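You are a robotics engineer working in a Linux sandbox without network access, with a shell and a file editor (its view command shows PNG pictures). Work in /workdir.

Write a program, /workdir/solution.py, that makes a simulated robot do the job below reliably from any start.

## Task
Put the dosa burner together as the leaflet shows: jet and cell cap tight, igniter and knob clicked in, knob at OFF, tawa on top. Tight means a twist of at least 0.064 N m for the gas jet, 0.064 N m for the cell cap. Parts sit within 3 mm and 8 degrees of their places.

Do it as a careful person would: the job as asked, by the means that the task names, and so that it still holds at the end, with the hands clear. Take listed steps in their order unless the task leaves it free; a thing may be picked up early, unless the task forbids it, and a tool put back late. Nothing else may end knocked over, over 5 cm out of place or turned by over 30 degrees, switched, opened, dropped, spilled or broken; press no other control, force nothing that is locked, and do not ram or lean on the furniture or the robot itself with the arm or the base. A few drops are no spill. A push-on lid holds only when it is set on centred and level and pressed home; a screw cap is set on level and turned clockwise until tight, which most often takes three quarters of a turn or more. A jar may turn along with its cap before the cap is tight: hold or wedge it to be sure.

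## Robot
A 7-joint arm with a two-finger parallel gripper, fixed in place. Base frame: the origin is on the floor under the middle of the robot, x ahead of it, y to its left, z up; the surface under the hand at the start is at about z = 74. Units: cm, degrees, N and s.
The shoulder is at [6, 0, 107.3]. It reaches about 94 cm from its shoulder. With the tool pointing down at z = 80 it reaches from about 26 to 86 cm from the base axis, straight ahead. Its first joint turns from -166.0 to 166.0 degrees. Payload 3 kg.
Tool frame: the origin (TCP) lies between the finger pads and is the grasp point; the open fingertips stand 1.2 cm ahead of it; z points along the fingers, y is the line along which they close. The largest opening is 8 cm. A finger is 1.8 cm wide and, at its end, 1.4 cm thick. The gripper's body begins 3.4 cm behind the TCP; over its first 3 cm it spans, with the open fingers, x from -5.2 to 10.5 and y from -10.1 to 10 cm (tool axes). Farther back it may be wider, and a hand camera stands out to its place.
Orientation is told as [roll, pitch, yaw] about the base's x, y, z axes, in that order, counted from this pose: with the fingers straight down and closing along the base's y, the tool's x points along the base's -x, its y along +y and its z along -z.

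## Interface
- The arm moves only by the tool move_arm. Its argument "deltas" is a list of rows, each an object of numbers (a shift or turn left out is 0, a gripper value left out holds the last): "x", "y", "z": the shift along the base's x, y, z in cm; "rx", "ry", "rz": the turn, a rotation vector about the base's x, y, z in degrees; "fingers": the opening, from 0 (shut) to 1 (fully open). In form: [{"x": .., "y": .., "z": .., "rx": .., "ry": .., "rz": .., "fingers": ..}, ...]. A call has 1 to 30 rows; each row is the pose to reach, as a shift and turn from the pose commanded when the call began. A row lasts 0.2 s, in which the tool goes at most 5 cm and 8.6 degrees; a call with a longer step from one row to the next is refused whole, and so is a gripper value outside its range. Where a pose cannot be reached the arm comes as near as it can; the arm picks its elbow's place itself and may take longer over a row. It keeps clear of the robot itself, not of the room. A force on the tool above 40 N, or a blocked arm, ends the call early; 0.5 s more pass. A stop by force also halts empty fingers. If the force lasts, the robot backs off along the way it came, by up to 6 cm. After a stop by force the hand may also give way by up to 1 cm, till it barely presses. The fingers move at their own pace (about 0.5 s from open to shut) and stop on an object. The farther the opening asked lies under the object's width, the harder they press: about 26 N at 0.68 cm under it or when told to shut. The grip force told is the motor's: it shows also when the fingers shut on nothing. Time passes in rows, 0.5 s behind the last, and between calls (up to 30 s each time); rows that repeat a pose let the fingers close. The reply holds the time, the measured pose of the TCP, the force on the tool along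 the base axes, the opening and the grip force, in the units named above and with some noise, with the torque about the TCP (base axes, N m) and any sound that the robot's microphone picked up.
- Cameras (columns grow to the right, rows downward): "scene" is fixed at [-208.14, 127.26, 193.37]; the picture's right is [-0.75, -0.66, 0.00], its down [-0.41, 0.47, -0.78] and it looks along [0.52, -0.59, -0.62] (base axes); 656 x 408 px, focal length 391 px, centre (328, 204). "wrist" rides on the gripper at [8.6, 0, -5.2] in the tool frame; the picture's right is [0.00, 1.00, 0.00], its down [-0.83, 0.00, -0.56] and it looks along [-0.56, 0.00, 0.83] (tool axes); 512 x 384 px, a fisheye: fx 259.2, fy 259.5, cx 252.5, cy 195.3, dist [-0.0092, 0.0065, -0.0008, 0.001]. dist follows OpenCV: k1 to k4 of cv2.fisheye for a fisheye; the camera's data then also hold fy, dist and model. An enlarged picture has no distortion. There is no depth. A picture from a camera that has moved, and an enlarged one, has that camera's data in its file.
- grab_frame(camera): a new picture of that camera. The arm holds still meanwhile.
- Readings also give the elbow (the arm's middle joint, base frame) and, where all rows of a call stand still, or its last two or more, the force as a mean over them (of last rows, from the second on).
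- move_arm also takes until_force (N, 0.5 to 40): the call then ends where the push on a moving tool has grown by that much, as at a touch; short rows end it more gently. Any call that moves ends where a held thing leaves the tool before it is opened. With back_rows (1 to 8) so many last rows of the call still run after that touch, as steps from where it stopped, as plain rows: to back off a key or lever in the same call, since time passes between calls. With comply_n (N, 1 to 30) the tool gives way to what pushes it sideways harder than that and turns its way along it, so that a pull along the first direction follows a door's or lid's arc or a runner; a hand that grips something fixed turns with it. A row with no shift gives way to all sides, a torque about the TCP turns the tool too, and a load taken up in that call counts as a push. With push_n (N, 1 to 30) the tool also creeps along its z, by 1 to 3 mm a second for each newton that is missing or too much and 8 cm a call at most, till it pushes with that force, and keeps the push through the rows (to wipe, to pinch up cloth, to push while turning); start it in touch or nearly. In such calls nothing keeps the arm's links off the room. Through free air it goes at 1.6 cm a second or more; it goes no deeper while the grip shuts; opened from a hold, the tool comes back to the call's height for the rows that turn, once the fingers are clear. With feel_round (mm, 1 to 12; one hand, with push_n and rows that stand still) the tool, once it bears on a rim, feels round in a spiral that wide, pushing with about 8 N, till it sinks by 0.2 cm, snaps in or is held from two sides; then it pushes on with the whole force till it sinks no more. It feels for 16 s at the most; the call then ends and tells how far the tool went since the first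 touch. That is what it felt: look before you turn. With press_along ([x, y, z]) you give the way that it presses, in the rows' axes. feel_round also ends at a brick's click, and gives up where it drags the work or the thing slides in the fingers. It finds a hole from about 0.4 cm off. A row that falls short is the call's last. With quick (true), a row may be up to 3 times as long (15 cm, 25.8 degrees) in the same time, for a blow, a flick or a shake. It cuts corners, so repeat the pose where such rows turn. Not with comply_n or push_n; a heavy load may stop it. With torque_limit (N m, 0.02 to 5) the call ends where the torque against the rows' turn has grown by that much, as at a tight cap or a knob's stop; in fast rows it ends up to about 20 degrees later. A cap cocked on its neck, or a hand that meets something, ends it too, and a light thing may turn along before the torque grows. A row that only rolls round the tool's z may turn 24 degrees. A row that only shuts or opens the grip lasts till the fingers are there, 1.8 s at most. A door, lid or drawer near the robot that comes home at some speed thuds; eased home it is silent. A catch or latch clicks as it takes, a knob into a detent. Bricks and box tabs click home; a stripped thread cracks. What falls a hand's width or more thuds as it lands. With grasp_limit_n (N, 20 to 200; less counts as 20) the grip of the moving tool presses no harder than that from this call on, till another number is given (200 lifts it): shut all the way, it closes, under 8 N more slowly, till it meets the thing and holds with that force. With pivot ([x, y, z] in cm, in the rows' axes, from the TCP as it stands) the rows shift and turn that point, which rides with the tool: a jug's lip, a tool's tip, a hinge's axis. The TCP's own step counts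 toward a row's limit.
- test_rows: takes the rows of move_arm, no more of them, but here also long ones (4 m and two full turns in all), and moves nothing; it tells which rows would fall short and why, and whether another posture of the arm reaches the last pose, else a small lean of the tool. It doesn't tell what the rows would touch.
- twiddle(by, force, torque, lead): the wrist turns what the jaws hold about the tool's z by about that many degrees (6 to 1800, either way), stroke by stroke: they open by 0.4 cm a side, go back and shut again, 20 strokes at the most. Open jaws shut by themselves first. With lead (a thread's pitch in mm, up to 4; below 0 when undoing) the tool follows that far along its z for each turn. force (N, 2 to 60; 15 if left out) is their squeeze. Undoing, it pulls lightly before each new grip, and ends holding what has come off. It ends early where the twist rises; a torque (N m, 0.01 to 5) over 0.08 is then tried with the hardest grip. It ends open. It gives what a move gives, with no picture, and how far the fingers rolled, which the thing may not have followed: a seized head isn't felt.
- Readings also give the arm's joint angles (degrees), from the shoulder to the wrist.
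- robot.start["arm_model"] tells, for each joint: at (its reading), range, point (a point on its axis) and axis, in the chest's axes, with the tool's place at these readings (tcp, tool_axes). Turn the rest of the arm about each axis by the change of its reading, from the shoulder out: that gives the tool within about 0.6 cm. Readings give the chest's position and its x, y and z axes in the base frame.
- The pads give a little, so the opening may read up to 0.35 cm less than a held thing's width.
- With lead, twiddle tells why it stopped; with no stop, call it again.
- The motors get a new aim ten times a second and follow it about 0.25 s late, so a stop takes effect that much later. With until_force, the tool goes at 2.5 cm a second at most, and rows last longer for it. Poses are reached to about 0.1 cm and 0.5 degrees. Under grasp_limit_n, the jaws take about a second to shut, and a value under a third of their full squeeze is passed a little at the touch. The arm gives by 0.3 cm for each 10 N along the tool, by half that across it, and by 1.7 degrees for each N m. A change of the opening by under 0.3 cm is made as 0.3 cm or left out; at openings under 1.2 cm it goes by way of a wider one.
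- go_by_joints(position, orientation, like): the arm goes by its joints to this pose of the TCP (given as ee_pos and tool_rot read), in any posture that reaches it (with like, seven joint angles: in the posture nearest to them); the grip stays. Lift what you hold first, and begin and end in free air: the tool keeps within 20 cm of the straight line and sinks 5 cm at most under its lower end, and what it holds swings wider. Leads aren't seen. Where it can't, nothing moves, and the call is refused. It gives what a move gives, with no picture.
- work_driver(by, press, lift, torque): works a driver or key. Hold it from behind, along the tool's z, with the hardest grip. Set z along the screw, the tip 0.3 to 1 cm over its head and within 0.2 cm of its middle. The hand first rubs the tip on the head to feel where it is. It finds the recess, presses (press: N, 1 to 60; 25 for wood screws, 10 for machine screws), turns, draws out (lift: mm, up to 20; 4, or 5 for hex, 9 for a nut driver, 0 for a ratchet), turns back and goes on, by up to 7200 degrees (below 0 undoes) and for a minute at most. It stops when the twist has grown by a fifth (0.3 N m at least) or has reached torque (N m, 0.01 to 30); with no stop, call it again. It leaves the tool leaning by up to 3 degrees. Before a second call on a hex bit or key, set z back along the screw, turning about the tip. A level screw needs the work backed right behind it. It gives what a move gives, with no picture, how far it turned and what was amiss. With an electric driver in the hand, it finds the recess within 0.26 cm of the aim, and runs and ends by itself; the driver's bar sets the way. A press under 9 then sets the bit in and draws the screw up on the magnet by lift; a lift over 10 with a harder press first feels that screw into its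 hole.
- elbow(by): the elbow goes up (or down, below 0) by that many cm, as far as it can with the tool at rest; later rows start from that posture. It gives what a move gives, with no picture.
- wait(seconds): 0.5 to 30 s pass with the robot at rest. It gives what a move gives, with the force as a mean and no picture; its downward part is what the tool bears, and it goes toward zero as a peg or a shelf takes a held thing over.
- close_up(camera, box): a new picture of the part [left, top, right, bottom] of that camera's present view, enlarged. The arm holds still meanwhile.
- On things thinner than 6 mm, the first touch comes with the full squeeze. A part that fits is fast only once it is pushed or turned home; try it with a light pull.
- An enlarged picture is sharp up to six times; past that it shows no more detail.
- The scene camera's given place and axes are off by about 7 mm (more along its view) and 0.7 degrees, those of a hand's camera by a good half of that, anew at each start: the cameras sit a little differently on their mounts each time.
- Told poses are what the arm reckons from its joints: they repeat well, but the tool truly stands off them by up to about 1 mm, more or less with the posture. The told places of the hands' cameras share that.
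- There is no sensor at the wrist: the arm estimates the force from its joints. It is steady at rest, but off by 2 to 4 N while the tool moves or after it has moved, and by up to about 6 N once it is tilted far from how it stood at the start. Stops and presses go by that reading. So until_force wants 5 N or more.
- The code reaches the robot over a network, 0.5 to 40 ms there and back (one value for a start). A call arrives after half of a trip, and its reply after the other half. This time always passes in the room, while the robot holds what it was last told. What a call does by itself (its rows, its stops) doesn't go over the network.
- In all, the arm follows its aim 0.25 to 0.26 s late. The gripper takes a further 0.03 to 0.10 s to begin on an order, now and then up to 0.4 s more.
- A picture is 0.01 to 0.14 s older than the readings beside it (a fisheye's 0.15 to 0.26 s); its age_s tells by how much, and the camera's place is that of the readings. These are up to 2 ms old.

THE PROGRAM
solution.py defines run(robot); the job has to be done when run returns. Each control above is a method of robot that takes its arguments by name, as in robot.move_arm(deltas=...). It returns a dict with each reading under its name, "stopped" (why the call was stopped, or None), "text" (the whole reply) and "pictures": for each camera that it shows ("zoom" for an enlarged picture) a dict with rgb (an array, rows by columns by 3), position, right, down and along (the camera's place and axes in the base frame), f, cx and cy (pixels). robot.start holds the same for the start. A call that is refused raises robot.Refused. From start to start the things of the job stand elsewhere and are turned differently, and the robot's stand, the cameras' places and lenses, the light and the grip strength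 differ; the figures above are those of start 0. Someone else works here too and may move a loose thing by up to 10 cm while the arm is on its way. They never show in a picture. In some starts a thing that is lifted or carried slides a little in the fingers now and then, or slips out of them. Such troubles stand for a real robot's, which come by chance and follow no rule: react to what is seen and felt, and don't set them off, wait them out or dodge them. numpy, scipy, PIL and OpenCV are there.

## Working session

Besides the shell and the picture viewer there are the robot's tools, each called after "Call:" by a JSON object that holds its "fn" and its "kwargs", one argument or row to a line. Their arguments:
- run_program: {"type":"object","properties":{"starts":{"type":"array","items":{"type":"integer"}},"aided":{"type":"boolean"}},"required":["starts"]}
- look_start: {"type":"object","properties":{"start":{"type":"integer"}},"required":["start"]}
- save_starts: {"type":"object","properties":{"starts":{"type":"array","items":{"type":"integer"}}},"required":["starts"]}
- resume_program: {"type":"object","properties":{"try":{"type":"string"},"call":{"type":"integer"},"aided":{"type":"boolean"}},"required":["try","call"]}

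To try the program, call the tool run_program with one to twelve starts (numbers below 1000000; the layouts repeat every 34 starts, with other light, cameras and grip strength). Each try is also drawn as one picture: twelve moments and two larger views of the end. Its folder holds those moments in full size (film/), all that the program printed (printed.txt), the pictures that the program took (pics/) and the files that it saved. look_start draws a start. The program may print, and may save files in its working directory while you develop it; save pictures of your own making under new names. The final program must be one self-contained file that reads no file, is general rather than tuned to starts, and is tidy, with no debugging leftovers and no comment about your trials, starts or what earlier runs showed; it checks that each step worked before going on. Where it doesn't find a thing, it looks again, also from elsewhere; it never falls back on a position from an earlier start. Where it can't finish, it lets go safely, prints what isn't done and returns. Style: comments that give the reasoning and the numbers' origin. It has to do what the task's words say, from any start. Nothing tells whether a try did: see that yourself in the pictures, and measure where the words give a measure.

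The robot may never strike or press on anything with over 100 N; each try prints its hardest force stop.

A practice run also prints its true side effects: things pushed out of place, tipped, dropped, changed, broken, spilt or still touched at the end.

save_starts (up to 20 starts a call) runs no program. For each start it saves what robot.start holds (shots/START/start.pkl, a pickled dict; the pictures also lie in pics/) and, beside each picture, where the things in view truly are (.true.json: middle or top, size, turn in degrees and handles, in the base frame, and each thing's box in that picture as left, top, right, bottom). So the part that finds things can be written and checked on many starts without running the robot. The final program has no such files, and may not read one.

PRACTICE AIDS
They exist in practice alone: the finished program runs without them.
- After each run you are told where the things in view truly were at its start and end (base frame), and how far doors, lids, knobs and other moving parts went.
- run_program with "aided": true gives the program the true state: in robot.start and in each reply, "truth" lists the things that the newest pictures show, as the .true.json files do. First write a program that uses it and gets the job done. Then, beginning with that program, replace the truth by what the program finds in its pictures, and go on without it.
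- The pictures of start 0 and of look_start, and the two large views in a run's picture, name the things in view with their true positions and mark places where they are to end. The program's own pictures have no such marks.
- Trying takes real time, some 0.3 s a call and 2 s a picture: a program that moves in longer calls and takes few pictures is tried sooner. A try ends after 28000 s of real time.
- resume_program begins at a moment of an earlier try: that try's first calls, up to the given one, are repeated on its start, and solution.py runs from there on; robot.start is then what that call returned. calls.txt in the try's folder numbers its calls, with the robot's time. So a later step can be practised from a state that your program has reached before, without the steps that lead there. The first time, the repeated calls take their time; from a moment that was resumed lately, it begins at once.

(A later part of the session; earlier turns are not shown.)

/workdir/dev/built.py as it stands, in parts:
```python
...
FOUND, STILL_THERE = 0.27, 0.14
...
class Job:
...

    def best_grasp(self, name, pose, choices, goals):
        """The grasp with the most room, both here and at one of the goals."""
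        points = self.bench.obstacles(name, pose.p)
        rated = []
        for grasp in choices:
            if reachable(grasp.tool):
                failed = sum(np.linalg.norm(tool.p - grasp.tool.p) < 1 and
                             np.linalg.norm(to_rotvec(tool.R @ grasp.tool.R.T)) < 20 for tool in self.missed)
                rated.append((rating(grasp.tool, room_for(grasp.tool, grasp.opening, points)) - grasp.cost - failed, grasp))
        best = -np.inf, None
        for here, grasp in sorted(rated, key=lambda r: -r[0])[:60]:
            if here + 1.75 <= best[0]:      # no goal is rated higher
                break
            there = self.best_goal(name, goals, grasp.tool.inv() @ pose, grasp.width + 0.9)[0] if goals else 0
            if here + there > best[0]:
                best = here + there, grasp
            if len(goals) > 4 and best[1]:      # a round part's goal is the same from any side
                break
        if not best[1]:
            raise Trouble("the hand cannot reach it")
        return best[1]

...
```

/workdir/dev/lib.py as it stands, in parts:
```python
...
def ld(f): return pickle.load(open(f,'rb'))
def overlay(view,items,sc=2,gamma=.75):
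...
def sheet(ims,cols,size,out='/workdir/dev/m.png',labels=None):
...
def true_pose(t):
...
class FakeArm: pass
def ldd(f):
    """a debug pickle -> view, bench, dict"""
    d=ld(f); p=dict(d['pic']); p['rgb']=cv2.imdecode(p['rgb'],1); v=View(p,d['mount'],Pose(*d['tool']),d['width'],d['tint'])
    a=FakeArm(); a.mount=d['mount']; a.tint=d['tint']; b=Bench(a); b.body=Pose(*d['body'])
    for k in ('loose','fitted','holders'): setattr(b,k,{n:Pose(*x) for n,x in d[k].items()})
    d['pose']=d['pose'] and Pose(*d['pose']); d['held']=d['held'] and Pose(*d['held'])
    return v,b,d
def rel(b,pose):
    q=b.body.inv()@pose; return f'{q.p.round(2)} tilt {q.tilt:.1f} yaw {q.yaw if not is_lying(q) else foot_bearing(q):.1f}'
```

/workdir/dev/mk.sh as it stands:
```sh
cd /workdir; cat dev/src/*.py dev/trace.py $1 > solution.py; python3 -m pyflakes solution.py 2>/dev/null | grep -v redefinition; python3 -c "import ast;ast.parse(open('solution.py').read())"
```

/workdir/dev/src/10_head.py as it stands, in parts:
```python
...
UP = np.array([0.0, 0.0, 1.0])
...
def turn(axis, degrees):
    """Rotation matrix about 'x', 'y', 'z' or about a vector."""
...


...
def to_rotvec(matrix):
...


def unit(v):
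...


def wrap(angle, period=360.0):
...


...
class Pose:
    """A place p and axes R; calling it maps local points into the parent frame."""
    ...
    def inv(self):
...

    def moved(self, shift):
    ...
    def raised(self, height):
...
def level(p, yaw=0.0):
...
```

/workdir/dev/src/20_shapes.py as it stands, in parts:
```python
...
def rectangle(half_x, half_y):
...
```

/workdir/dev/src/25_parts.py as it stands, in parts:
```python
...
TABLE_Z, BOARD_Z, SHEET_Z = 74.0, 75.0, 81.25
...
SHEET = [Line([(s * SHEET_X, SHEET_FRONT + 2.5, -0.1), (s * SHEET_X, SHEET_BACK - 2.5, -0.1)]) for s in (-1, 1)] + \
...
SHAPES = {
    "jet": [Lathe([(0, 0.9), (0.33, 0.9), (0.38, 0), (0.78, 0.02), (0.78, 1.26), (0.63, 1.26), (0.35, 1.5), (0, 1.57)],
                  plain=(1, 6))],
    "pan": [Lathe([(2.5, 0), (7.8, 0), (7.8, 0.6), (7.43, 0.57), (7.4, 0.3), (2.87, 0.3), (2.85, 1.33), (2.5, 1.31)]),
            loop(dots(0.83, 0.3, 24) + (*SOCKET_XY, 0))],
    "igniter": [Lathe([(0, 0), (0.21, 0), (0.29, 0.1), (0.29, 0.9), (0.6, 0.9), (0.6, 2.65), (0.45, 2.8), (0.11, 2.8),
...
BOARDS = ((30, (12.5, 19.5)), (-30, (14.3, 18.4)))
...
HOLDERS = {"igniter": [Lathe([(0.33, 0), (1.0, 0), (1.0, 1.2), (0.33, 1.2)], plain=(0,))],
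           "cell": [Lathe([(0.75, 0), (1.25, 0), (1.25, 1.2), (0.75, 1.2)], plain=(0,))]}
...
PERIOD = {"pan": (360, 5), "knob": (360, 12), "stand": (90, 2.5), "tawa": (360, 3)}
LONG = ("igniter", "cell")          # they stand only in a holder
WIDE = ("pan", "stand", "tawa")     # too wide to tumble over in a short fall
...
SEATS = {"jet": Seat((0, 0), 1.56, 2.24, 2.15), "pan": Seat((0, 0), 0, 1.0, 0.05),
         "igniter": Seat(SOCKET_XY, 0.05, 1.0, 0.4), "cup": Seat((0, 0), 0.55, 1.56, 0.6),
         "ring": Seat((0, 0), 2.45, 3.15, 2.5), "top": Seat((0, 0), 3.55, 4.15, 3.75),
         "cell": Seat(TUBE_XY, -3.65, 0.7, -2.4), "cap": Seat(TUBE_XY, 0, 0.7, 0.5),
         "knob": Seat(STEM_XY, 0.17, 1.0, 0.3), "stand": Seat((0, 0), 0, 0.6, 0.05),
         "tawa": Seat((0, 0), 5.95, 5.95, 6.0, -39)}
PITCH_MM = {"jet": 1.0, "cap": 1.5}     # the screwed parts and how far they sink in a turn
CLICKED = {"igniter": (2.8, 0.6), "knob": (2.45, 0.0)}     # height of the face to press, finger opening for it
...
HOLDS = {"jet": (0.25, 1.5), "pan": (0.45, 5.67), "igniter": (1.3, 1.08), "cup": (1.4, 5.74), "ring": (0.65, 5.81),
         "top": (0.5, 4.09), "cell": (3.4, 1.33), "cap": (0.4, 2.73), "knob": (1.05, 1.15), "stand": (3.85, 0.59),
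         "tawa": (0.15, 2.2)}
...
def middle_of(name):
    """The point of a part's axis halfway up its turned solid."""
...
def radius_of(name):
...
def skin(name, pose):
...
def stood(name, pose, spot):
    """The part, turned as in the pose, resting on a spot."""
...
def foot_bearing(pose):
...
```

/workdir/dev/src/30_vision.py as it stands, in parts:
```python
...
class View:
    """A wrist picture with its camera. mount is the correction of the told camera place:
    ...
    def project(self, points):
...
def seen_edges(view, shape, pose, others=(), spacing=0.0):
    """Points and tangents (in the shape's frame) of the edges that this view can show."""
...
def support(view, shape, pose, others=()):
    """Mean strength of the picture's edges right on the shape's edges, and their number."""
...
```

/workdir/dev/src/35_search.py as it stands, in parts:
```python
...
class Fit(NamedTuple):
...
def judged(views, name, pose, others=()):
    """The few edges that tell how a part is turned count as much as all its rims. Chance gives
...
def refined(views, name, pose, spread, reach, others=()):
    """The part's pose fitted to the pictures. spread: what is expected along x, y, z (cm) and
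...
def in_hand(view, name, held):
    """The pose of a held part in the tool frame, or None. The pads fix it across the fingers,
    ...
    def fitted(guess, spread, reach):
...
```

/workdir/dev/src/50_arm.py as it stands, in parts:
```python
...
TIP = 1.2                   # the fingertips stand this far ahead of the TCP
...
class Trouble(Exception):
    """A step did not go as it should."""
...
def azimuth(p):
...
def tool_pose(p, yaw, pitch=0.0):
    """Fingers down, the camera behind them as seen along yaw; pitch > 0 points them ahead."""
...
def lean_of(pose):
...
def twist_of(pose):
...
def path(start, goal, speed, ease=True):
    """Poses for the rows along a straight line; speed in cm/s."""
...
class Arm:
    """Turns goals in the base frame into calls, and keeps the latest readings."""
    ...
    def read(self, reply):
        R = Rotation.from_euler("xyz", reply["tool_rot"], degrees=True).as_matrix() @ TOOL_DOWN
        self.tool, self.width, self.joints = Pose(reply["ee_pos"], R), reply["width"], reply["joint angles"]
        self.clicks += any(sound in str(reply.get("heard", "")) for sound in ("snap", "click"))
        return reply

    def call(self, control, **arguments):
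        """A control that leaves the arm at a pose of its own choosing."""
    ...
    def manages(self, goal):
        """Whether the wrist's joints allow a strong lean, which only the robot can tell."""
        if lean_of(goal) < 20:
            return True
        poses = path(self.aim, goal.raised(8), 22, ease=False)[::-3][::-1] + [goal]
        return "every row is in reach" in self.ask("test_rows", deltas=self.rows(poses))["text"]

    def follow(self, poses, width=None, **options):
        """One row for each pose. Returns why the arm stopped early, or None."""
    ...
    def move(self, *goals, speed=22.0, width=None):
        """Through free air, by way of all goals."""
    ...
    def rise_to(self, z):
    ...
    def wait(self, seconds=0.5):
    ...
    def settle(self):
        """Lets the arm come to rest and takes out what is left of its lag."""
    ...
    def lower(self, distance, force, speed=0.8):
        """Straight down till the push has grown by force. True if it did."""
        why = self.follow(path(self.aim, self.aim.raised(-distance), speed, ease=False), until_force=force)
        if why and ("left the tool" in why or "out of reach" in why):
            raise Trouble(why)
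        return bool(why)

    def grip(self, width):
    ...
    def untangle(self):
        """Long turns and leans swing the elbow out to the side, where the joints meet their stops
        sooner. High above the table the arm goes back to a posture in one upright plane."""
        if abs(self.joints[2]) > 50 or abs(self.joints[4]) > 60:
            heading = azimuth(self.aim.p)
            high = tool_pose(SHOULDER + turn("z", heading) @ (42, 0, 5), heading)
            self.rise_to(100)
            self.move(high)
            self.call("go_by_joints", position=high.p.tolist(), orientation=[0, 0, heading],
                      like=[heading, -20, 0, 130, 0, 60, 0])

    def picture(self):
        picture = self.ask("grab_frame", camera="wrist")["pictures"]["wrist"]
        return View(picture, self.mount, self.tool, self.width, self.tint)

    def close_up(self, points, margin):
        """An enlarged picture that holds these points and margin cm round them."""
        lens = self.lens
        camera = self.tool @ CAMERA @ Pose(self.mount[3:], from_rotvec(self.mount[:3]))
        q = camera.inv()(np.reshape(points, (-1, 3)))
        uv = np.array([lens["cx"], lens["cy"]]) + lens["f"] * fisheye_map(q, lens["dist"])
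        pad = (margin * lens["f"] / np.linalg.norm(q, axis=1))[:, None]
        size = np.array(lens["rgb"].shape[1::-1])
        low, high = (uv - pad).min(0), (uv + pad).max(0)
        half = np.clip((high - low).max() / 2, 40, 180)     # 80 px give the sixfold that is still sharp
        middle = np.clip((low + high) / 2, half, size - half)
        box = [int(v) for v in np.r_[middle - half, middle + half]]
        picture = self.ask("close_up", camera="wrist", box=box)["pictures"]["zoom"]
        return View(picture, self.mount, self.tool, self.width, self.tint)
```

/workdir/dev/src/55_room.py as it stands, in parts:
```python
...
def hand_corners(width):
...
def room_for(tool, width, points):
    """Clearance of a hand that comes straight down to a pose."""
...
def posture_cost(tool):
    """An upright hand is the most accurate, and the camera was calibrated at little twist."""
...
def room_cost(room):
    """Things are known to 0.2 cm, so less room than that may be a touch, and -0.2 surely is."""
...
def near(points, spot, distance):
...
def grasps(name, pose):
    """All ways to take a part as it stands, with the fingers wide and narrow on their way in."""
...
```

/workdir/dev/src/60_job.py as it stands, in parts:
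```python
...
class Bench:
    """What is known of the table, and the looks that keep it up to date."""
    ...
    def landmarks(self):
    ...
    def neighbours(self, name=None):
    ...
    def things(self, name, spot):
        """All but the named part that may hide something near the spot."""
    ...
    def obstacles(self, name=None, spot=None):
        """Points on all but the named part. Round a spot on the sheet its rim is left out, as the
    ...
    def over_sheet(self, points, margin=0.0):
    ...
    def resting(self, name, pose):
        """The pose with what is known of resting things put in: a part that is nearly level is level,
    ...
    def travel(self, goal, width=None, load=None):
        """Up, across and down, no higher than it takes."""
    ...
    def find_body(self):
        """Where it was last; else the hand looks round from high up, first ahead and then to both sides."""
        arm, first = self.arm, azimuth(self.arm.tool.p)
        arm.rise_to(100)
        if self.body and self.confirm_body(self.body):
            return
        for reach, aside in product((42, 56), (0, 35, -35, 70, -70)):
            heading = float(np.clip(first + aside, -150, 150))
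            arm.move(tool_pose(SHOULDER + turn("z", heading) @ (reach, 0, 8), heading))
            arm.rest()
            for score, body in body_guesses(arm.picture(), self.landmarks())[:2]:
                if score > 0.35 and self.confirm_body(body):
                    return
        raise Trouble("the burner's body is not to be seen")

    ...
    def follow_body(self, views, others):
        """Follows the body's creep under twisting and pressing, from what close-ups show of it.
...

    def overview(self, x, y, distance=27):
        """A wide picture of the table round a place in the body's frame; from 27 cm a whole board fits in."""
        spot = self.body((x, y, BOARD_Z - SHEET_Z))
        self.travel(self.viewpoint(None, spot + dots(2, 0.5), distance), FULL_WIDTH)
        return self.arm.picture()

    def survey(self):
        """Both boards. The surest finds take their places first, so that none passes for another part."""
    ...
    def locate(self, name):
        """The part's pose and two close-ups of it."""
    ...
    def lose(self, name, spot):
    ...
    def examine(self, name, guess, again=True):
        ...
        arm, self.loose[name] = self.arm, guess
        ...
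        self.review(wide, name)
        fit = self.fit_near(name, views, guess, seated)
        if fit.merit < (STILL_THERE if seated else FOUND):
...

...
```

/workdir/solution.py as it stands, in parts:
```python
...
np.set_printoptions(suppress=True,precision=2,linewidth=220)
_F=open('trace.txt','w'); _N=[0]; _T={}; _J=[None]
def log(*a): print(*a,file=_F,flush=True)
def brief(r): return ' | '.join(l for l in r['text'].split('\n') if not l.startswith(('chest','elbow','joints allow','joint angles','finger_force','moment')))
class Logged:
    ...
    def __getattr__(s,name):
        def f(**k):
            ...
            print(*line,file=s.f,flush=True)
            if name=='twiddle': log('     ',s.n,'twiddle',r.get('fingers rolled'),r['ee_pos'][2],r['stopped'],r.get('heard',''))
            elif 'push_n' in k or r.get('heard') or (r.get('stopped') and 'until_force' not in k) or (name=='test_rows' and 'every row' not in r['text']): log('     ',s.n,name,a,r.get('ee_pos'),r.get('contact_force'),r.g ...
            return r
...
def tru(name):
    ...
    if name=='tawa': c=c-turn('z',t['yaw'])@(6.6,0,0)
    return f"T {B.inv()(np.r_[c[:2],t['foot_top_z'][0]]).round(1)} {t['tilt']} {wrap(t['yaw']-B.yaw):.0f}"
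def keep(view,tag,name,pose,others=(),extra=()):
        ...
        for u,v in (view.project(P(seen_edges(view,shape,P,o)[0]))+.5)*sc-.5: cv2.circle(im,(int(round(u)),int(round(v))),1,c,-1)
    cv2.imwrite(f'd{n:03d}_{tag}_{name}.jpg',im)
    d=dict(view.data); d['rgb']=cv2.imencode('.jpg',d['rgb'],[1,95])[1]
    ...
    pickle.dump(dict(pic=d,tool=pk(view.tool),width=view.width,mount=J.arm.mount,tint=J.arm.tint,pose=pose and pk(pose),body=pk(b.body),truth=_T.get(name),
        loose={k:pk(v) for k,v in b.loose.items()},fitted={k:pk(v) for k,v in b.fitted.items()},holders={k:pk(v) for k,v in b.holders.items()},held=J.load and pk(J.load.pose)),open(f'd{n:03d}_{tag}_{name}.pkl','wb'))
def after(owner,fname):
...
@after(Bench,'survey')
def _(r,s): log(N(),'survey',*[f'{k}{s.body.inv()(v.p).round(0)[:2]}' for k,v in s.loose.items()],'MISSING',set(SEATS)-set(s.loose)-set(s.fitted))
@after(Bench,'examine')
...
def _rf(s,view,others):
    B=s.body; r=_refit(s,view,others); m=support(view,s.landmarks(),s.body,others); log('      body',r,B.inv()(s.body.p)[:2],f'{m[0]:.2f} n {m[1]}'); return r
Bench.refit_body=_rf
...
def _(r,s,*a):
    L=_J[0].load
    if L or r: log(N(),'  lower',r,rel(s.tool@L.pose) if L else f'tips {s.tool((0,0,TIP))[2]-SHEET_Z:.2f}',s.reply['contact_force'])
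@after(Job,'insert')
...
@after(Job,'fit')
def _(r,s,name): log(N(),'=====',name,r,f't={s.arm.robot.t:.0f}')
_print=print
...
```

```bash
cd /workdir; cat > dev/src/70_work.py <<'EOF'


# ---------------------------------------------------------------- choosing a grasp and where to go with it

TURNING_SPOT = (0, -12.3, 0)    # on the sheet's front edge, where the camera can hang lower than the sheet
DETOUR = 2.0                    # the cost of laying a part there and taking it afresh


class Load(NamedTuple):
    name: str
    pose: Pose          # in the tool frame
    width: float


def let_go_height(load):
    """The fingertips stay 0.2 above the cell's tube, so a hand that holds it low lets it go sooner."""
    tips = load.pose.inv()(hand_corners(load.width)[:8])[:, 2].min()
    return max(SEATS[load.name].let_go, 0.9 - tips) if load.name == "cell" else SEATS[load.name].let_go


class Planner:
    """Goals are (cost, pose of the part)."""

    def __init__(self, bench):
        self.arm, self.bench = bench.arm, bench
        self.missed = []        # tool poses at which a grasp failed
        self.turns = []         # (name, tilt before, tilt after) of what was laid on the turning spot

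    def seatings(self, load):
        """Every pose in which the part is right. The hand is judged a little higher up, as the holds
        are made to bring the fingertips close to the seat."""
        seat, step = SEATS[load.name], PERIOD[load.name][0] if load.name in PERIOD else 7.5
        return [(0, self.bench.body @ level((*seat.xy, let_go_height(load) + 0.6), seat.yaw + yaw))
                for yaw in np.arange(0, 360, step)]

    def layings(self, load, tilt):
        """Poses on the turning spot for a part that now has this tilt. The hand leans 45 degrees either way,
        so each visit can turn the part a quarter further towards standing."""
        name, spot, goals = load.name, self.bench.body(TURNING_SPOT), []
        rights_itself = np.degrees(np.arctan2(radius_of(name), middle_of(name)[2])) - 8
        for twist, pitch in product(range(-96, 200, 8), range(-45, 46, 15)):
            pose = tool_pose(spot, azimuth(spot) + twist, pitch) @ load.pose
            rest = 0 if pose.tilt < rights_itself else 90 if abs(pose.tilt - 90) < 12 else 180 if pose.tilt > 168 else None
            # The wrist manages the next lean best along a line 16 degrees to the left of the arm's.
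            askew = abs(wrap(foot_bearing(pose) - azimuth(spot) - 16, 360 if name in LONG else 180)) if rest == 90 else 0
            if rest is not None and rest < tilt + 45 and askew < 10:
                again = self.turns.count((name, round(tilt / 90), rest // 90))
                unsteady = name in LONG and rest == 0
                goals.append((DETOUR + rest / 120 + abs(pose.tilt - rest) / 30 + askew / 40 + 2 * again + 3 * unsteady,
                              stood(name, pose, spot)))
        return goals

    def hand_cost(self, tool, width, points):
        """A hand that would touch the ground may stay up to 0.4 higher, where the pads still bear."""
        sunk = self.bench.sunk(tool, width)
        return 2 * sunk + room_cost(room_for(tool.raised(sunk), width, points)) if sunk < 0.4 else np.inf

    def best_goal(self, load, goals):
        points = self.bench.obstacles(load.name, goals[0][1].p) if goals else None
        options = [(cost + posture_cost(pose @ load.pose.inv()), pose) for cost, pose in goals]
        best = np.inf, None
        for cost, pose in sorted(options, key=lambda option: option[0]):
            if cost < best[0]:
                tool = pose @ load.pose.inv()
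                cost += self.hand_cost(tool, load.width + 0.9, points)
                if cost < best[0] and self.arm.manages(tool):
                    best = cost, pose
        return best

    def best_grasp(self, name, pose):
        """The grasp that costs least here and at its goal together, and whether that goal is the seat."""
        points, onward = self.bench.obstacles(name, pose.p), {}
        options = [(grasp.cost + posture_cost(grasp.tool(pose)), grasp) for grasp in grasps(name, pose)]
        best = np.inf, None, None
        for cost, grasp in sorted(options, key=lambda option: option[0]):
            if cost + onward.get(grasp.kind, (0,))[0] >= best[0]:
                continue
            tool = grasp.tool(pose)
            cost += self.hand_cost(tool, grasp.opening, points)
            cost += 1.5 * sum(np.linalg.norm(tool.p - other.p) < 1 and np.linalg.norm(to_rotvec(tool.R @ other.R.T)) < 20
                              for other in self.missed)
            if cost < best[0] and grasp.kind not in onward:
                onward[grasp.kind] = self.way_on(Load(name, grasp.held, grasp.width), grasp.seats, pose.tilt)
            if cost < best[0] and cost + onward[grasp.kind][0] < best[0] and self.arm.manages(tool):
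                best = cost + onward[grasp.kind][0], grasp, onward[grasp.kind][1]
        if best[1] is None:
            raise Trouble("the hand cannot get at it")
        return best[1:]

    def way_on(self, load, seats, tilt):
        straight = self.best_goal(load, self.seatings(load))[0] if seats else np.inf
        if straight < DETOUR or load.name in WIDE:
            return straight, True
        detour = self.best_goal(load, self.layings(load, tilt))[0]
        return min(straight, detour), straight < detour


# ---------------------------------------------------------------- putting it together

TOUCH = 6.0     # N; the force reading is off by up to 4 N on the move
TIGHT = 0.1     # N m; half as much again as the 0.064 asked, and still within the jaws' friction
PRESSES = (15, 23, 30)      # N; push fits take 5 to 25, so no harder than it takes
# How far a part may be off its seat: sideways and too high (cm), tilted and turned (degrees). The task
# allows 0.3 and 8; a third of that is kept for the error of seeing unless corrections bring no gain.
CAREFUL, ASKED = (0.2, 0.22, 5, 5), (0.3, 0.3, 8, 8)


class Job:
    def __init__(self, robot):
        self.arm = Arm(robot)
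        self.bench = Bench(self.arm)
        self.planner = Planner(self.bench)
        self.load = None
        self.fast = set()       # screwed parts that are tight and clicked ones that have clicked
        self.clicks = 0         # the count of snaps when the present part was taken

    # -- taking and letting go

    def pick(self, name, pose, views, grasp):
        arm, bench = self.arm, self.bench
        tool = grasp.tool(pose)
        # A second look from just above shows that it is still there. The tawa is too big to show from so near.
        above = 6.0 if name == "tawa" else 2.0 + skin(name, pose)[:, 2].max() - tool((0, 0, TIP))[2]
        bench.travel(tool.raised(above), grasp.opening)
        view, others = arm.close_up(skin(name, pose), 1.2), bench.things(name, pose.p)
        pose = refined([*views, view], name, pose, (0.2, 0.2, 0.2, 1, 1, 2), 0.3, others)
        if judged([view], name, pose, others).merit < STILL_THERE:
            raise Trouble("it is no longer where it was")
        pose = bench.loose[name] = bench.resting(name, pose)
        tool = grasp.tool(pose)
        goal = tool.raised(min(0.4, bench.sunk(tool, grasp.opening)))
        arm.move(goal.raised(above - 1), speed=5)
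        if arm.lower(above - 1, TOUCH, 2.5):
            if arm.tool.p[2] > goal.p[2] + 0.3:
                self.planner.missed.append(tool)
                raise Trouble("a finger met something on its way down")
            arm.move(arm.aim.raised(0.15), speed=2)
        arm.settle()
        # Shutting centres the part between the fingers; along the pads it stays as it is.
        held = grasp.held.moved(arm.tool.inv()(tool.p) * (1, 0, 1))
        arm.grip(0)
        arm.wait()
        if abs(arm.width - grasp.width) > 0.3:
            self.planner.missed.append(tool)
            shut = arm.width
            arm.grip(max(grasp.opening, shut + 0.6))
            raise Trouble(f"the fingers shut to {shut:.1f} cm, not {grasp.width:.1f}")
        self.load, self.clicks = Load(name, held, grasp.width), arm.clicks
        self.fast.discard(name)
        # What lies against the body's wall comes away from it as it rises.
        low = skin(name, pose)[skin(name, pose)[:, 2] < SHEET_Z - 1]
        walled = name != "cell" or pose.tilt > 45
        wall = min(bench.body(SHEET_RIM), key=lambda point: np.linalg.norm(point - pose.p))
        away = unit((pose(middle_of(name)) - wall) * (1, 1, 0)) if walled and bench.over_sheet(low, 0.8).any() else 0 * UP
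        arm.move(arm.aim.moved(2 * UP + 1.5 * away), speed=5)

    def release(self):
        """Opens just enough to be free, and rises till the fingers are above the part."""
        arm, load = self.arm, self.load
        pose = self.bench.loose[load.name] = arm.tool @ load.pose
        self.load = None
        arm.grip(load.width + 0.9)
        arm.rest()
        arm.move(arm.aim.raised(max(2, 2.5 + skin(load.name, pose)[:, 2].max() - arm.aim.p[2])), speed=6)

    def set_down(self, pose):
        """Lays what is held on a surface and lets go."""
        if pose is None:
            raise Trouble("the hand cannot set it down")
        self.bench.travel((pose @ self.load.pose.inv()).raised(2), load=self.load)
        self.arm.lower(2.5, TOUCH, 1.5)
        self.release()

    def put_aside(self):
        """A wide part goes back to its board, another to the turning spot, more upright if that can be."""
        load, planner = self.load, self.planner
        if load.name in WIDE:
            first = self.bench.laid_out.get(load.name, self.bench.loose[load.name])
            return self.set_down(planner.best_goal(load, [(0, level(first.p, first.yaw + yaw).raised(0.2))
                                                          for yaw in range(0, 360, 360 if load.name == "tawa" else 15)])[1])
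        tilt = self.bench.loose[load.name].tilt
        pose = planner.best_goal(load, planner.layings(load, tilt))[1]
        self.set_down(pose)
        planner.turns.append((load.name, round(tilt / 90), round(pose.tilt / 90 - 0.1)))

    def recover(self):
        """After a step has failed: notes a part that has left the fingers, gets clear and frees the hand."""
        arm, bench, load = self.arm, self.bench, self.load
        arm.wait()
        arm.aim = arm.tool
        if load and arm.width < load.width - 0.35:
            bench.lose(load.name, (arm.tool @ load.pose).p)
            self.load = None
        arm.move(arm.aim.raised(4), speed=6)
        if self.load and load.name not in WIDE and bench.doubtful:
            bench.find_body()
        if self.load:
            self.put_aside()

    # -- seating

    def sight_in(self):
        """One close-up of the held part over its seat. Both are measured in the same picture,
        so what is left of the camera's error drops out."""
        arm, bench, load = self.arm, self.bench, self.load
        name, seat = load.name, SEATS[load.name]
        view = arm.close_up(np.r_[skin(name, arm.tool @ load.pose), bench.body([(*seat.xy, max(0, seat.home))])], 1.2)
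        held = in_hand(view, name, load.pose)
        if held is None:
            raise Trouble("it does not show in the fingers as it should")
        self.load = load._replace(pose=held)
        bench.follow_body([view], [(SHAPES[name], arm.tool @ held)])
        if bench.doubtful:
            raise Trouble("the body is not where it was")

    def insert(self):
        """Brings the held part down into its seat."""
        arm, bench, name = self.arm, self.bench, self.load.name
        seat = SEATS[name]
        goal = self.planner.best_goal(self.load, self.planner.seatings(self.load))[1]
        if goal is None:
            raise Trouble("the hand cannot bring it to its seat like this")
        yaw = (bench.body.inv() @ goal).yaw

        def tool_at(height):
            return bench.body @ level((*seat.xy, height), yaw) @ self.load.pose.inv()

        def foot():
            return (arm.tool @ self.load.pose).p[2] - SHEET_Z

        bench.travel(tool_at(seat.entry + 1.2), load=self.load)
        for _ in range(3):
            if name != "tawa":      # its handle blinds the camera
                self.sight_in()
            # A part is screwed on about the tool's own axis, and between strokes the jaws must find it again.
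            held = self.load.pose
            if name in PITCH_MM and (held.tilt < 176.5 or abs(held.p[0]) > 0.15 or held.p[2] > TIP + HOLDS[name][0] + 0.35):
                raise Trouble("it sits too askew in the fingers to be screwed on")
            depth = let_go_height(self.load)
            arm.move(tool_at(seat.entry + 0.5), speed=3)
            arm.settle()
            touched = arm.lower(seat.entry + 0.5 - depth + (0 if name in LONG else 0.5), TOUCH)
            if touched and foot() > (seat.entry + depth) / 2 and name not in (*PITCH_MM, "stand", "tawa"):
                arm.follow([arm.aim] * 5, push_n=9, feel_round=2, press_along=[0, 0, -1])
                arm.wait()
            if foot() < max(depth + 0.4, seat.entry - 0.3) or name == "tawa":
                return
            arm.move(arm.aim.raised(seat.entry + 1.2 - foot()), speed=3)
            arm.rest()
        raise Trouble("it does not go in")

    def reach_round(self, name, pose, yaw):
        """Brings the open fingers round a part that stands on its thread or stem."""
        tips, width = HOLDS[name]
        tool = tool_pose(self.bench.seat(name).p * (1, 1, 0) + UP * (pose.p[2] + tips + TIP), yaw)
        self.bench.travel(tool.raised(3), width + 1.2)
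        if self.arm.lower(3, TOUCH, 2):
            raise Trouble("a finger met something on its way down")

    def tighten(self, name):
        """With the fingers round a screwed part: clockwise till the twist rises. That takes about three
        turns, so a rise that comes sooner has to come twice."""
        arm, turned = self.arm, 0
        self.load, self.bench.loose[name] = None, self.bench.seat(name)
        if name in self.fast:       # tight yet not down: it is cocked and has to start again
            self.fast.remove(name)
            arm.call("twiddle", by=-720, force=30, lead=-PITCH_MM[name])
        for _ in range(8):          # whole turns keep the wrist off its stop
            reply = arm.call("twiddle", by=360, force=15, torque=TIGHT, lead=PITCH_MM[name])
            turned += reply["fingers rolled"]
            if reply["stopped"] and (turned > 900 or reply["fingers rolled"] < 45):
                break
        arm.move(arm.aim.raised(6), speed=6, width=HOLDS[name][1] + 1.4)
        if "twist" not in (reply["stopped"] or ""):
            raise Trouble("it does not get tight")
        self.fast.add(name)

    def press(self, name, pose):
        """Presses a part home with the fingertips. The igniter's electrode passes between them."""
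        arm, (height, opening) = self.arm, CLICKED[name]
        tool = tool_pose(pose(UP * height) + UP * TIP, self.bench.body.yaw + 90)
        self.bench.travel(tool.raised(2), opening)
        arm.move(tool.raised(0.9), speed=4)
        arm.settle()
        if not arm.lower(1.5, TOUCH):
            raise Trouble("the fingers found nothing to press")
        before = arm.clicks
        for force in PRESSES:
            if arm.clicks == before:
                arm.follow([arm.aim] * 6, push_n=force)
        arm.move(arm.aim.raised(4), speed=5)
        arm.rest()
        if arm.clicks == self.clicks:
            raise Trouble("it does not click")
        self.fast.add(name)

    def turn_off(self, pose):
        """Turns the knob on its stem till its mark is at OFF."""
        arm, bench = self.arm, self.bench
        self.reach_round("knob", pose, pose.yaw + 90)
        arm.grip(0)
        arm.follow(path(arm.aim, tool_pose(arm.aim.p, bench.body.yaw + 90), 4), torque_limit=0.3)
        arm.grip(HOLDS["knob"][1] + 1.2)
        arm.move(arm.aim.raised(4), speed=6)
        bench.loose["knob"] = bench.seat("knob")

    # -- the steps

    def faults(self, name, pose):
        """How far a part is off its seat: sideways and too high (cm), tilted and turned (degrees)."""
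        seat, at = SEATS[name], self.bench.body.inv() @ pose
        turned = abs(wrap(at.yaw - seat.yaw, PERIOD[name][0])) if name in PERIOD else 0
        return np.array([np.linalg.norm(at(middle_of(name))[:2] - seat.xy), at.p[2] - seat.home, at.tilt, turned])

    def advance(self, name, tolerance):
        """Looks at the part and takes it one step further. True once it is seen to be right."""
        bench = self.bench
        pose, views = bench.locate(name)
        off = self.faults(name, pose)
        if np.all(off < tolerance) and (name in self.fast or name not in (*PITCH_MM, *CLICKED)):
            bench.fitted[name] = level((*SEATS[name].xy, SEATS[name].home), wrap(pose.yaw - bench.body.yaw))
            del bench.loose[name]
            return True
        # What is fast is never pulled at: the body would come along.
        fast = name in self.fast and off[0] < 1 and off[2] < 20
        if name == "knob" and fast and off[3] > tolerance[3]:
            self.turn_off(pose)
        elif name in CLICKED and (fast or np.all(off < (0.35, 0.5, 10, 8))):
            self.press(name, pose)
        elif name in PITCH_MM and (fast or np.all(off < (0.25, 0.75, 6, 1))):
            self.reach_round(name, pose, bench.body.yaw + 90)
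            self.tighten(name)
        else:
            self.carry(name, bench.resting(name, pose), views)
        return False

    def carry(self, name, pose, views):
        """From where it is to its seat, or to the turning spot if it has to be taken afresh."""
        grasp, to_seat = self.planner.best_grasp(name, pose)
        self.pick(name, pose, views, grasp)
        if not to_seat:
            return self.put_aside()
        self.insert()
        if name in PITCH_MM:
            return self.tighten(name)
        self.release()
        self.bench.loose[name] = self.bench.seat(name, self.bench.loose[name].yaw)

    def fit(self, name):
        """One step of the leaflet. A part on its head takes five goes, which leaves room for mishaps."""
        failed = False
        for go in range(16):
            try:
                if failed:
                    self.recover()
                self.arm.untangle()
                if self.bench.doubtful:
                    self.bench.find_body()
                failed = False
                if self.advance(name, CAREFUL if go < 5 else ASKED):
                    return True
            except Trouble as trouble:
                print(f"{name}: {trouble}")
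                if isinstance(trouble, Missing):
                    break
                failed = True
        return False

    def leave(self):
        """Whatever has happened, the hand ends empty and well above the table."""
        try:
            if self.load:
                self.recover()
        except Trouble:
            if self.load:       # straight down onto whatever is there
                self.arm.lower(self.arm.aim.p[2] - TABLE_Z, TOUCH, 2.5)
                self.release()
        self.arm.rise_to(108)


def run(robot):
    job = Job(robot)
    try:
        job.bench.find_body()
        job.bench.survey()
        all(job.fit(name) for name in SEATS)        # each part needs those before it
    except Trouble as trouble:
        print(trouble)
    try:
        job.leave()
    except Trouble as trouble:
        print(f"leaving: {trouble}")
    missing = [name for name in SEATS if name not in job.bench.fitted]
    print(f"not done: {', '.join(missing)}" if missing else "the burner is assembled")
EOF
cat > dev/trace.py <<'EOF'


# ---- DEV ONLY
import pickle, os, time, traceback
np.set_printoptions(suppress=True,precision=2,linewidth=220)
_F=open('trace.txt','w'); _N=[0]; _T={}; _J=[None]
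def log(*a): print(*a,file=_F,flush=True)
def brief(r): return ' | '.join(l for l in r['text'].split('\n') if not l.startswith(('chest','elbow','joints allow','joint angles','finger_force','moment')))
class Logged:
    def __init__(s,r): s.r=r; s.start=r.start; s.Refused=r.Refused; s.f=open('log.txt','w'); s.n=0; s.t=0
    def __getattr__(s,name):
        def f(**k):
            r=getattr(s.r,name)(**k); s.n+=1; s.t=r.get('time',s.t)
            for t in r.get('truth',[]) if name in('grab_frame','close_up') else []: _T[t['name'].split()[-1]]=(s.n,t)
            d=k.get('deltas'); a={a:b for a,b in k.items() if a!='deltas'}
            last=d and {a:round(b,2) for a,b in d[-1].items() if abs(b)>.004 or a=='fingers'}
            line=(s.n,name,len(d) if d else '',last or '',a or '','=>',brief(r)[:600] if name not in('grab_frame','close_up') else '',r.get('joint angles',''))
            print(*line,file=s.f,flush=True)
            if name=='twiddle': log('     ',s.n,'twiddle',r.get('fingers rolled'),r['ee_pos'][2],r['stopped'],r.get('heard',''))
            elif name=='go_by_joints': log('     ',s.n,name,_J[0].arm.joints,'->',r['joint angles'])
            elif name=='test_rows':
                if 'every row' not in r['text']: log('     ',s.n,name,last,r['text'][:110].replace('\n',' '))
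            elif 'push_n' in k or r.get('heard') or (r.get('stopped') and 'until_force' not in k): log('     ',s.n,name,a,r.get('ee_pos'),r.get('contact_force'),r.get('heard',''),(r.get('stopped') or '')[:90])
            return r
        return f
def rel(pose):
    q=_J[0].bench.body.inv()@pose; return f'{q.p} tilt {q.tilt:.1f} yaw {q.yaw if not 45<q.tilt<135 else foot_bearing(q):.1f}'
def tru(name):
    n,t=_T.get(name,(0,None))
    if not t or n<_J[0].arm.robot.n-1: return ''
    B=_J[0].bench.body; c=np.array(t['centre'],float)
    if name=='tawa': c=c-turn('z',t['yaw'])@(6.6,0,0)
    return f"T {B.inv()(np.r_[c[:2],t['foot_top_z'][0]]).round(1)} {t['tilt']} {wrap(t['yaw']-B.yaw):.0f}"
def keep(views,tag,name,pose,others=(),extra=()):
    n=_J[0].arm.robot.n; view=views[0]; sc=(420 if not view.fisheye else 512)/view.rgb.shape[1]
    im=cv2.resize(view.rgb[...,::-1],None,fx=sc,fy=sc,interpolation=cv2.INTER_AREA); im=(255*(im/255.)**.8).astype(np.uint8)
    for shape,P,o,c in ([(SHAPES[name],pose,others,(0,255,0))] if pose else [])+list(extra):
        for u,v in (view.project(P(seen_edges(view,shape,P,o)[0]))+.5)*sc-.5: cv2.circle(im,(int(round(u)),int(round(v))),1,c,-1)
    cv2.imwrite(f'd{n:03d}_{tag}_{name}.jpg',im)
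    J=_J[0]; b=J.bench; pk=lambda P:(P.p,P.R)
    vs=[dict(pic=dict(v.data,rgb=cv2.imencode('.jpg',v.rgb,[1,95])[1]),tool=pk(v.tool),width=v.width) for v in views]
    pickle.dump(dict(views=vs,mount=J.arm.mount,tint=J.arm.tint,pose=pose and pk(pose),body=pk(b.body),truth={k:t for k,(m,t) in _T.items()},boards=[(pk(p),h) for p,h in b.boards],name=name,
        loose={k:pk(v) for k,v in b.loose.items()},fitted={k:pk(v) for k,v in b.fitted.items()},holders={k:pk(v) for k,v in b.holders.items()},held=J.load and pk(J.load.pose)),open(f'd{n:03d}_{tag}_{name}.pkl','wb'))
def after(owner,fname):
    def deco(g):
        f=getattr(owner,fname) if owner else globals()[fname]
        def w(*a,**k):
            t=time.process_time(); r=f(*a,**k); _C[0]=time.process_time()-t; g(r,*a,**k); return r
        setattr(owner,fname,w) if owner else globals().__setitem__(fname,w)
    return deco
def N(): return _J[0].arm.robot.n
_V=[]; _C=[0]
@after(Arm,'close_up')
def _(r,*a,**k): _V[:]=_V[-2:]+[r]
@after(Bench,'confirm_body')
def _(r,s,b): log(N(),'body',r,s.body and (s.body.p,round(s.body.yaw,1)),s.arm.mount,s.arm.tint)
@after(Bench,'survey')
def _(r,s): log(N(),'survey',*[f'{k}{s.body.inv()(v.p).round(0)[:2]}' for k,v in s.loose.items()],'MISSING',set(SEATS)-set(s.loose)-set(s.fitted),'boards',*[f'{s.body.inv()(p.p)[:2]} {wrap(p.yaw-s.body.yaw):.1f}' for p,h in s.boards],f'cpu {_C[0]:.0f}')
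@after(Bench,'fit_near')
def _(fit,s,name,views,guess,seated):
    P=fit.pose; log(N(),'exam',name,rel(P),f'm {fit.merit:.2f} w {fit.weight:.1f}',tru(name),f'twist {twist_of(views[0].tool):.0f}',f'cpu {_C[0]:.0f}','SEATED' if seated else '')
    keep(views,'exam',name,P,s.things(name,P.p),[(HOLDERS[k],h,(),(0,255,255)) for k,h in s.holders.items()])
@after(Bench,'lose')
def _(r,s,name,spot): log(N(),'LOST',name,s.body.inv()(spot))
_review=Bench.review
def _rv(s,view,but):
    old=dict(s.loose); _review(s,view,but)
    m=support(view,s.landmarks()+SHEET,s.body,s.neighbours())
    if m[1]>60 and m[0]<.25: log(f'      widebody {m[0]:.2f} n {m[1]}')
    for k,v in s.loose.items():
        if v is not old[k]: log(N(),'  MOVED',k,rel(old[k]),'->',rel(v),tru(k)); keep([view],'moved',k,v)
Bench.review=_rv
_nh=Bench.note_holder
def _n(s,name,view):
    had=name in s.holders; _nh(s,name,view)
    if name in s.holders and not had: log('      holder',name,s.body.inv()(s.holders[name].p))
Bench.note_holder=_n
_refit=Bench.follow_body
def _rf(s,views,others):
    B=s.body; _refit(s,views,others); m=support(views[0],s.landmarks(),s.body,others)
    if s.doubtful or m[0]<.4 or np.linalg.norm(B.p-s.body.p)>.12: log('      body','DOUBT' if s.doubtful else '',B.inv()(s.body.p)[:2],f'{m[0]:.2f} n {m[1]}')
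Bench.follow_body=_rf
@after(Planner,'best_grasp')
def _(r,s,name,pose):
    g=r[0]; t=g.tool(pose); log(f'      grasp {g.kind[1:3]} twist {twist_of(t):.0f} lean {lean_of(t):.0f} open {g.opening:.1f} cost {g.cost:.1f} room {room_for(t,g.opening,s.bench.obstacles(name,pose.p)):.2f} sunk {s.bench.sunk(t,g.opening):.2f}','seat' if r[1] else 'SPOT',f'cpu {_C[0]:.0f}')
@after(None,'refined')
def _(pose,views,name,p0,spread,reach,o=()):
    if len(views)==3: log(N(),'look2',name,p0.inv()(pose.p),f'm {judged(views[2:],name,pose,o).merit:.2f}'); keep(views[2:],'look2',name,pose,o)
@after(Bench,'overview')
def _(v,s,*a): keep([v],'over','all',None)
@after(Bench,'spots')
def _(r,s,view,name,fallen=False):
    if fallen: log(N(),'spots',name,*[f'{m:.2f}{s.body.inv()(p.p).round(1)}{p.tilt:.0f}' for m,p in r[:4]],tru(name),f'cpu {_C[0]:.0f}')
@after(None,'in_hand')
def _(r,view,name,held):
    P=r or held; log(N(),'inhand',name,'' if r else 'NO',P(held.inv().p),to_rotvec(P.R@held.R.T),f'm {judged([view],name,view.tool@P).merit:.2f} w {view.width}')
    b=_J[0].bench; keep([view],'in',name,view.tool@P,(),[(b.landmarks(),b.body,[(SHAPES[name],view.tool@P)],(255,255,0))])
_lower=Arm.lower
def _lo(s,*a):
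    r=_lower(s,*a); L=_J[0].load
    if L or r: log(N(),'  lower',r,rel(s.tool@L.pose) if L else f'tips {s.tool((0,0,TIP))[2]-SHEET_Z:.2f}',f'twist {twist_of(s.tool):.0f} lean {lean_of(s.tool):.0f}')
    return r
Arm.lower=_lo
@after(Job,'fit')
def _(r,s,name): log(N(),'=====',name,r,f't={s.arm.robot.t:.0f}')
_print=print
def print(*a,**k):
    _print(*a,**k)
    if 'file' not in k: log(N(),'!!!!',*a)
_init=Job.__init__
def _in(s,r): _J[0]=s; _init(s,r)
Job.__init__=_in
_run=run
def run(robot):
    t=time.time()
    try: _run(Logged(robot))
    except Exception: log(traceback.format_exc()); raise
    log('real',time.time()-t,'cpu',time.process_time())
EOF
python3 - <<'EOF'
p='/workdir/dev/lib.py'; s=open(p).read()
i=s.index('def ldd(f)')
s=s[:i]+'''def ldd(f):
    """a debug pickle -> views, bench, dict"""
    d=ld(f); vs=[View(dict(v['pic'],rgb=cv2.imdecode(v['pic']['rgb'],1)),d['mount'],Pose(*v['tool']),v['width'],d['tint']) for v in d.get('views',[d])]
    a=FakeArm(); a.mount=d['mount']; a.tint=d['tint']; a.manages=lambda t:True; b=Bench(a); b.body=Pose(*d['body']); b.doubtful=False
    for k in ('loose','fitted','holders'): setattr(b,k,{n:Pose(*x) for n,x in d[k].items()})
    b.boards=[(Pose(*p),h) for p,h in d['boards']] if 'boards' in d else [(b.body@Pose((x,-2,0)),h) for x,h in BOARDS]
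    d['pose']=d['pose'] and Pose(*d['pose']); d['held']=d['held'] and Pose(*d['held'])
    return vs,b,d
def rel(b,pose):
    q=b.body.inv()@pose; return f'{q.p.round(2)} tilt {q.tilt:.1f} yaw {q.yaw if not 45<q.tilt<135 else foot_bearing(q):.1f}'
'''
open(p,'w').write(s)
EOF
bash dev/mk.sh; ls runs/027_start11 | grep pkl | head -20
```

```text
d023_over_all.pkl
d023_truth.pkl
d026_over_all.pkl
d026_truth.pkl
d030_exam_jet.pkl
d034_look2_jet.pkl
d045_in_jet.pkl
d055_exam_jet.pkl
d058_look2_jet.pkl
d068_in_jet.pkl
d082_exam_jet.pkl
d086_exam_pan.pkl
d089_look2_pan.pkl
d100_in_pan.pkl
d110_exam_pan.pkl
d114_exam_igniter.pkl
d117_look2_igniter.pkl
d127_in_igniter.pkl
d140_exam_igniter.pkl
d153_exam_igniter.pkl
```

```bash
cd /workdir; cat > dev/t16.py <<'EOF'
import sys,time; sys.path.insert(0,'dev'); from lib import *
ims=[]
for run in sorted(glob.glob('runs/027_start*')):
    fs=sorted(glob.glob(run+'/d*_over_all.pkl'))[:2]
    L=[ldd(f) for f in fs]; b=L[0][1]; b.loose={}; b.boards=[]
    it=iter([l[0][0] for l in L]); b.overview=lambda *a: next(it); b.search=lambda *a:None
    t=time.time(); b.survey()
    T={}
    for f in fs: T.update(ld(f.replace('over_all','truth')))
    err={k:np.linalg.norm((v(middle_of(k))-true_pose(T[k])(middle_of(k)))[:2]) for k,v in b.loose.items() if k in T}
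    print(run,f'{time.time()-t:.0f}s','missing',set(SEATS)-set(b.loose),'bad',{k:round(e,1) for k,e in err.items() if e>.6},[(b.body.inv()(p.p).round(1),round(wrap(p.yaw-b.body.yaw),1)) for p,h in b.boards])
    for l,(p,h) in zip(L,b.boards): ims.append(overlay(l[0][0],[([rectangle(*h)],p)]+[(SHAPES[k],v) for k,v in b.loose.items()],2))
sheet(ims,4,480)
EOF
python3 dev/t16.py
```

```text
runs/027_start0 22s missing set() bad {} [(array([29.4, -0.3, -6.2]), 5.0), (array([-30.1,   1.4,  -6.2]), -0.5)]
runs/027_start1 23s missing {'top'} bad {'cell': np.float64(1.0)} [(array([27.8, -0.6, -6.2]), -4.2), (array([-29.4,  -0.6,  -6.2]), -2.1)]
runs/027_start11 16s missing {'top'} bad {} [(array([27.3,  2.6, -6.2]), 1.1), (array([-29. ,  -2.9,  -6.2]), 2.1)]
runs/027_start3 20s missing {'top'} bad {} [(array([27.2,  2.5, -6.2]), -0.1), (array([-30.6,   0.3,  -6.2]), 1.8)]
runs/027_start5 20s missing {'stand'} bad {} [(array([27.6,  3.3, -6.2]), -4.1), (array([-29.4,   5.2,  -6.2]), -2.9)]
runs/027_start8 21s missing {'ring', 'top'} bad {} [(array([29.1, -1.1, -6.2]), 1.1), (array([-28.8,  -1.3,  -6.2]), 1.7)]
```

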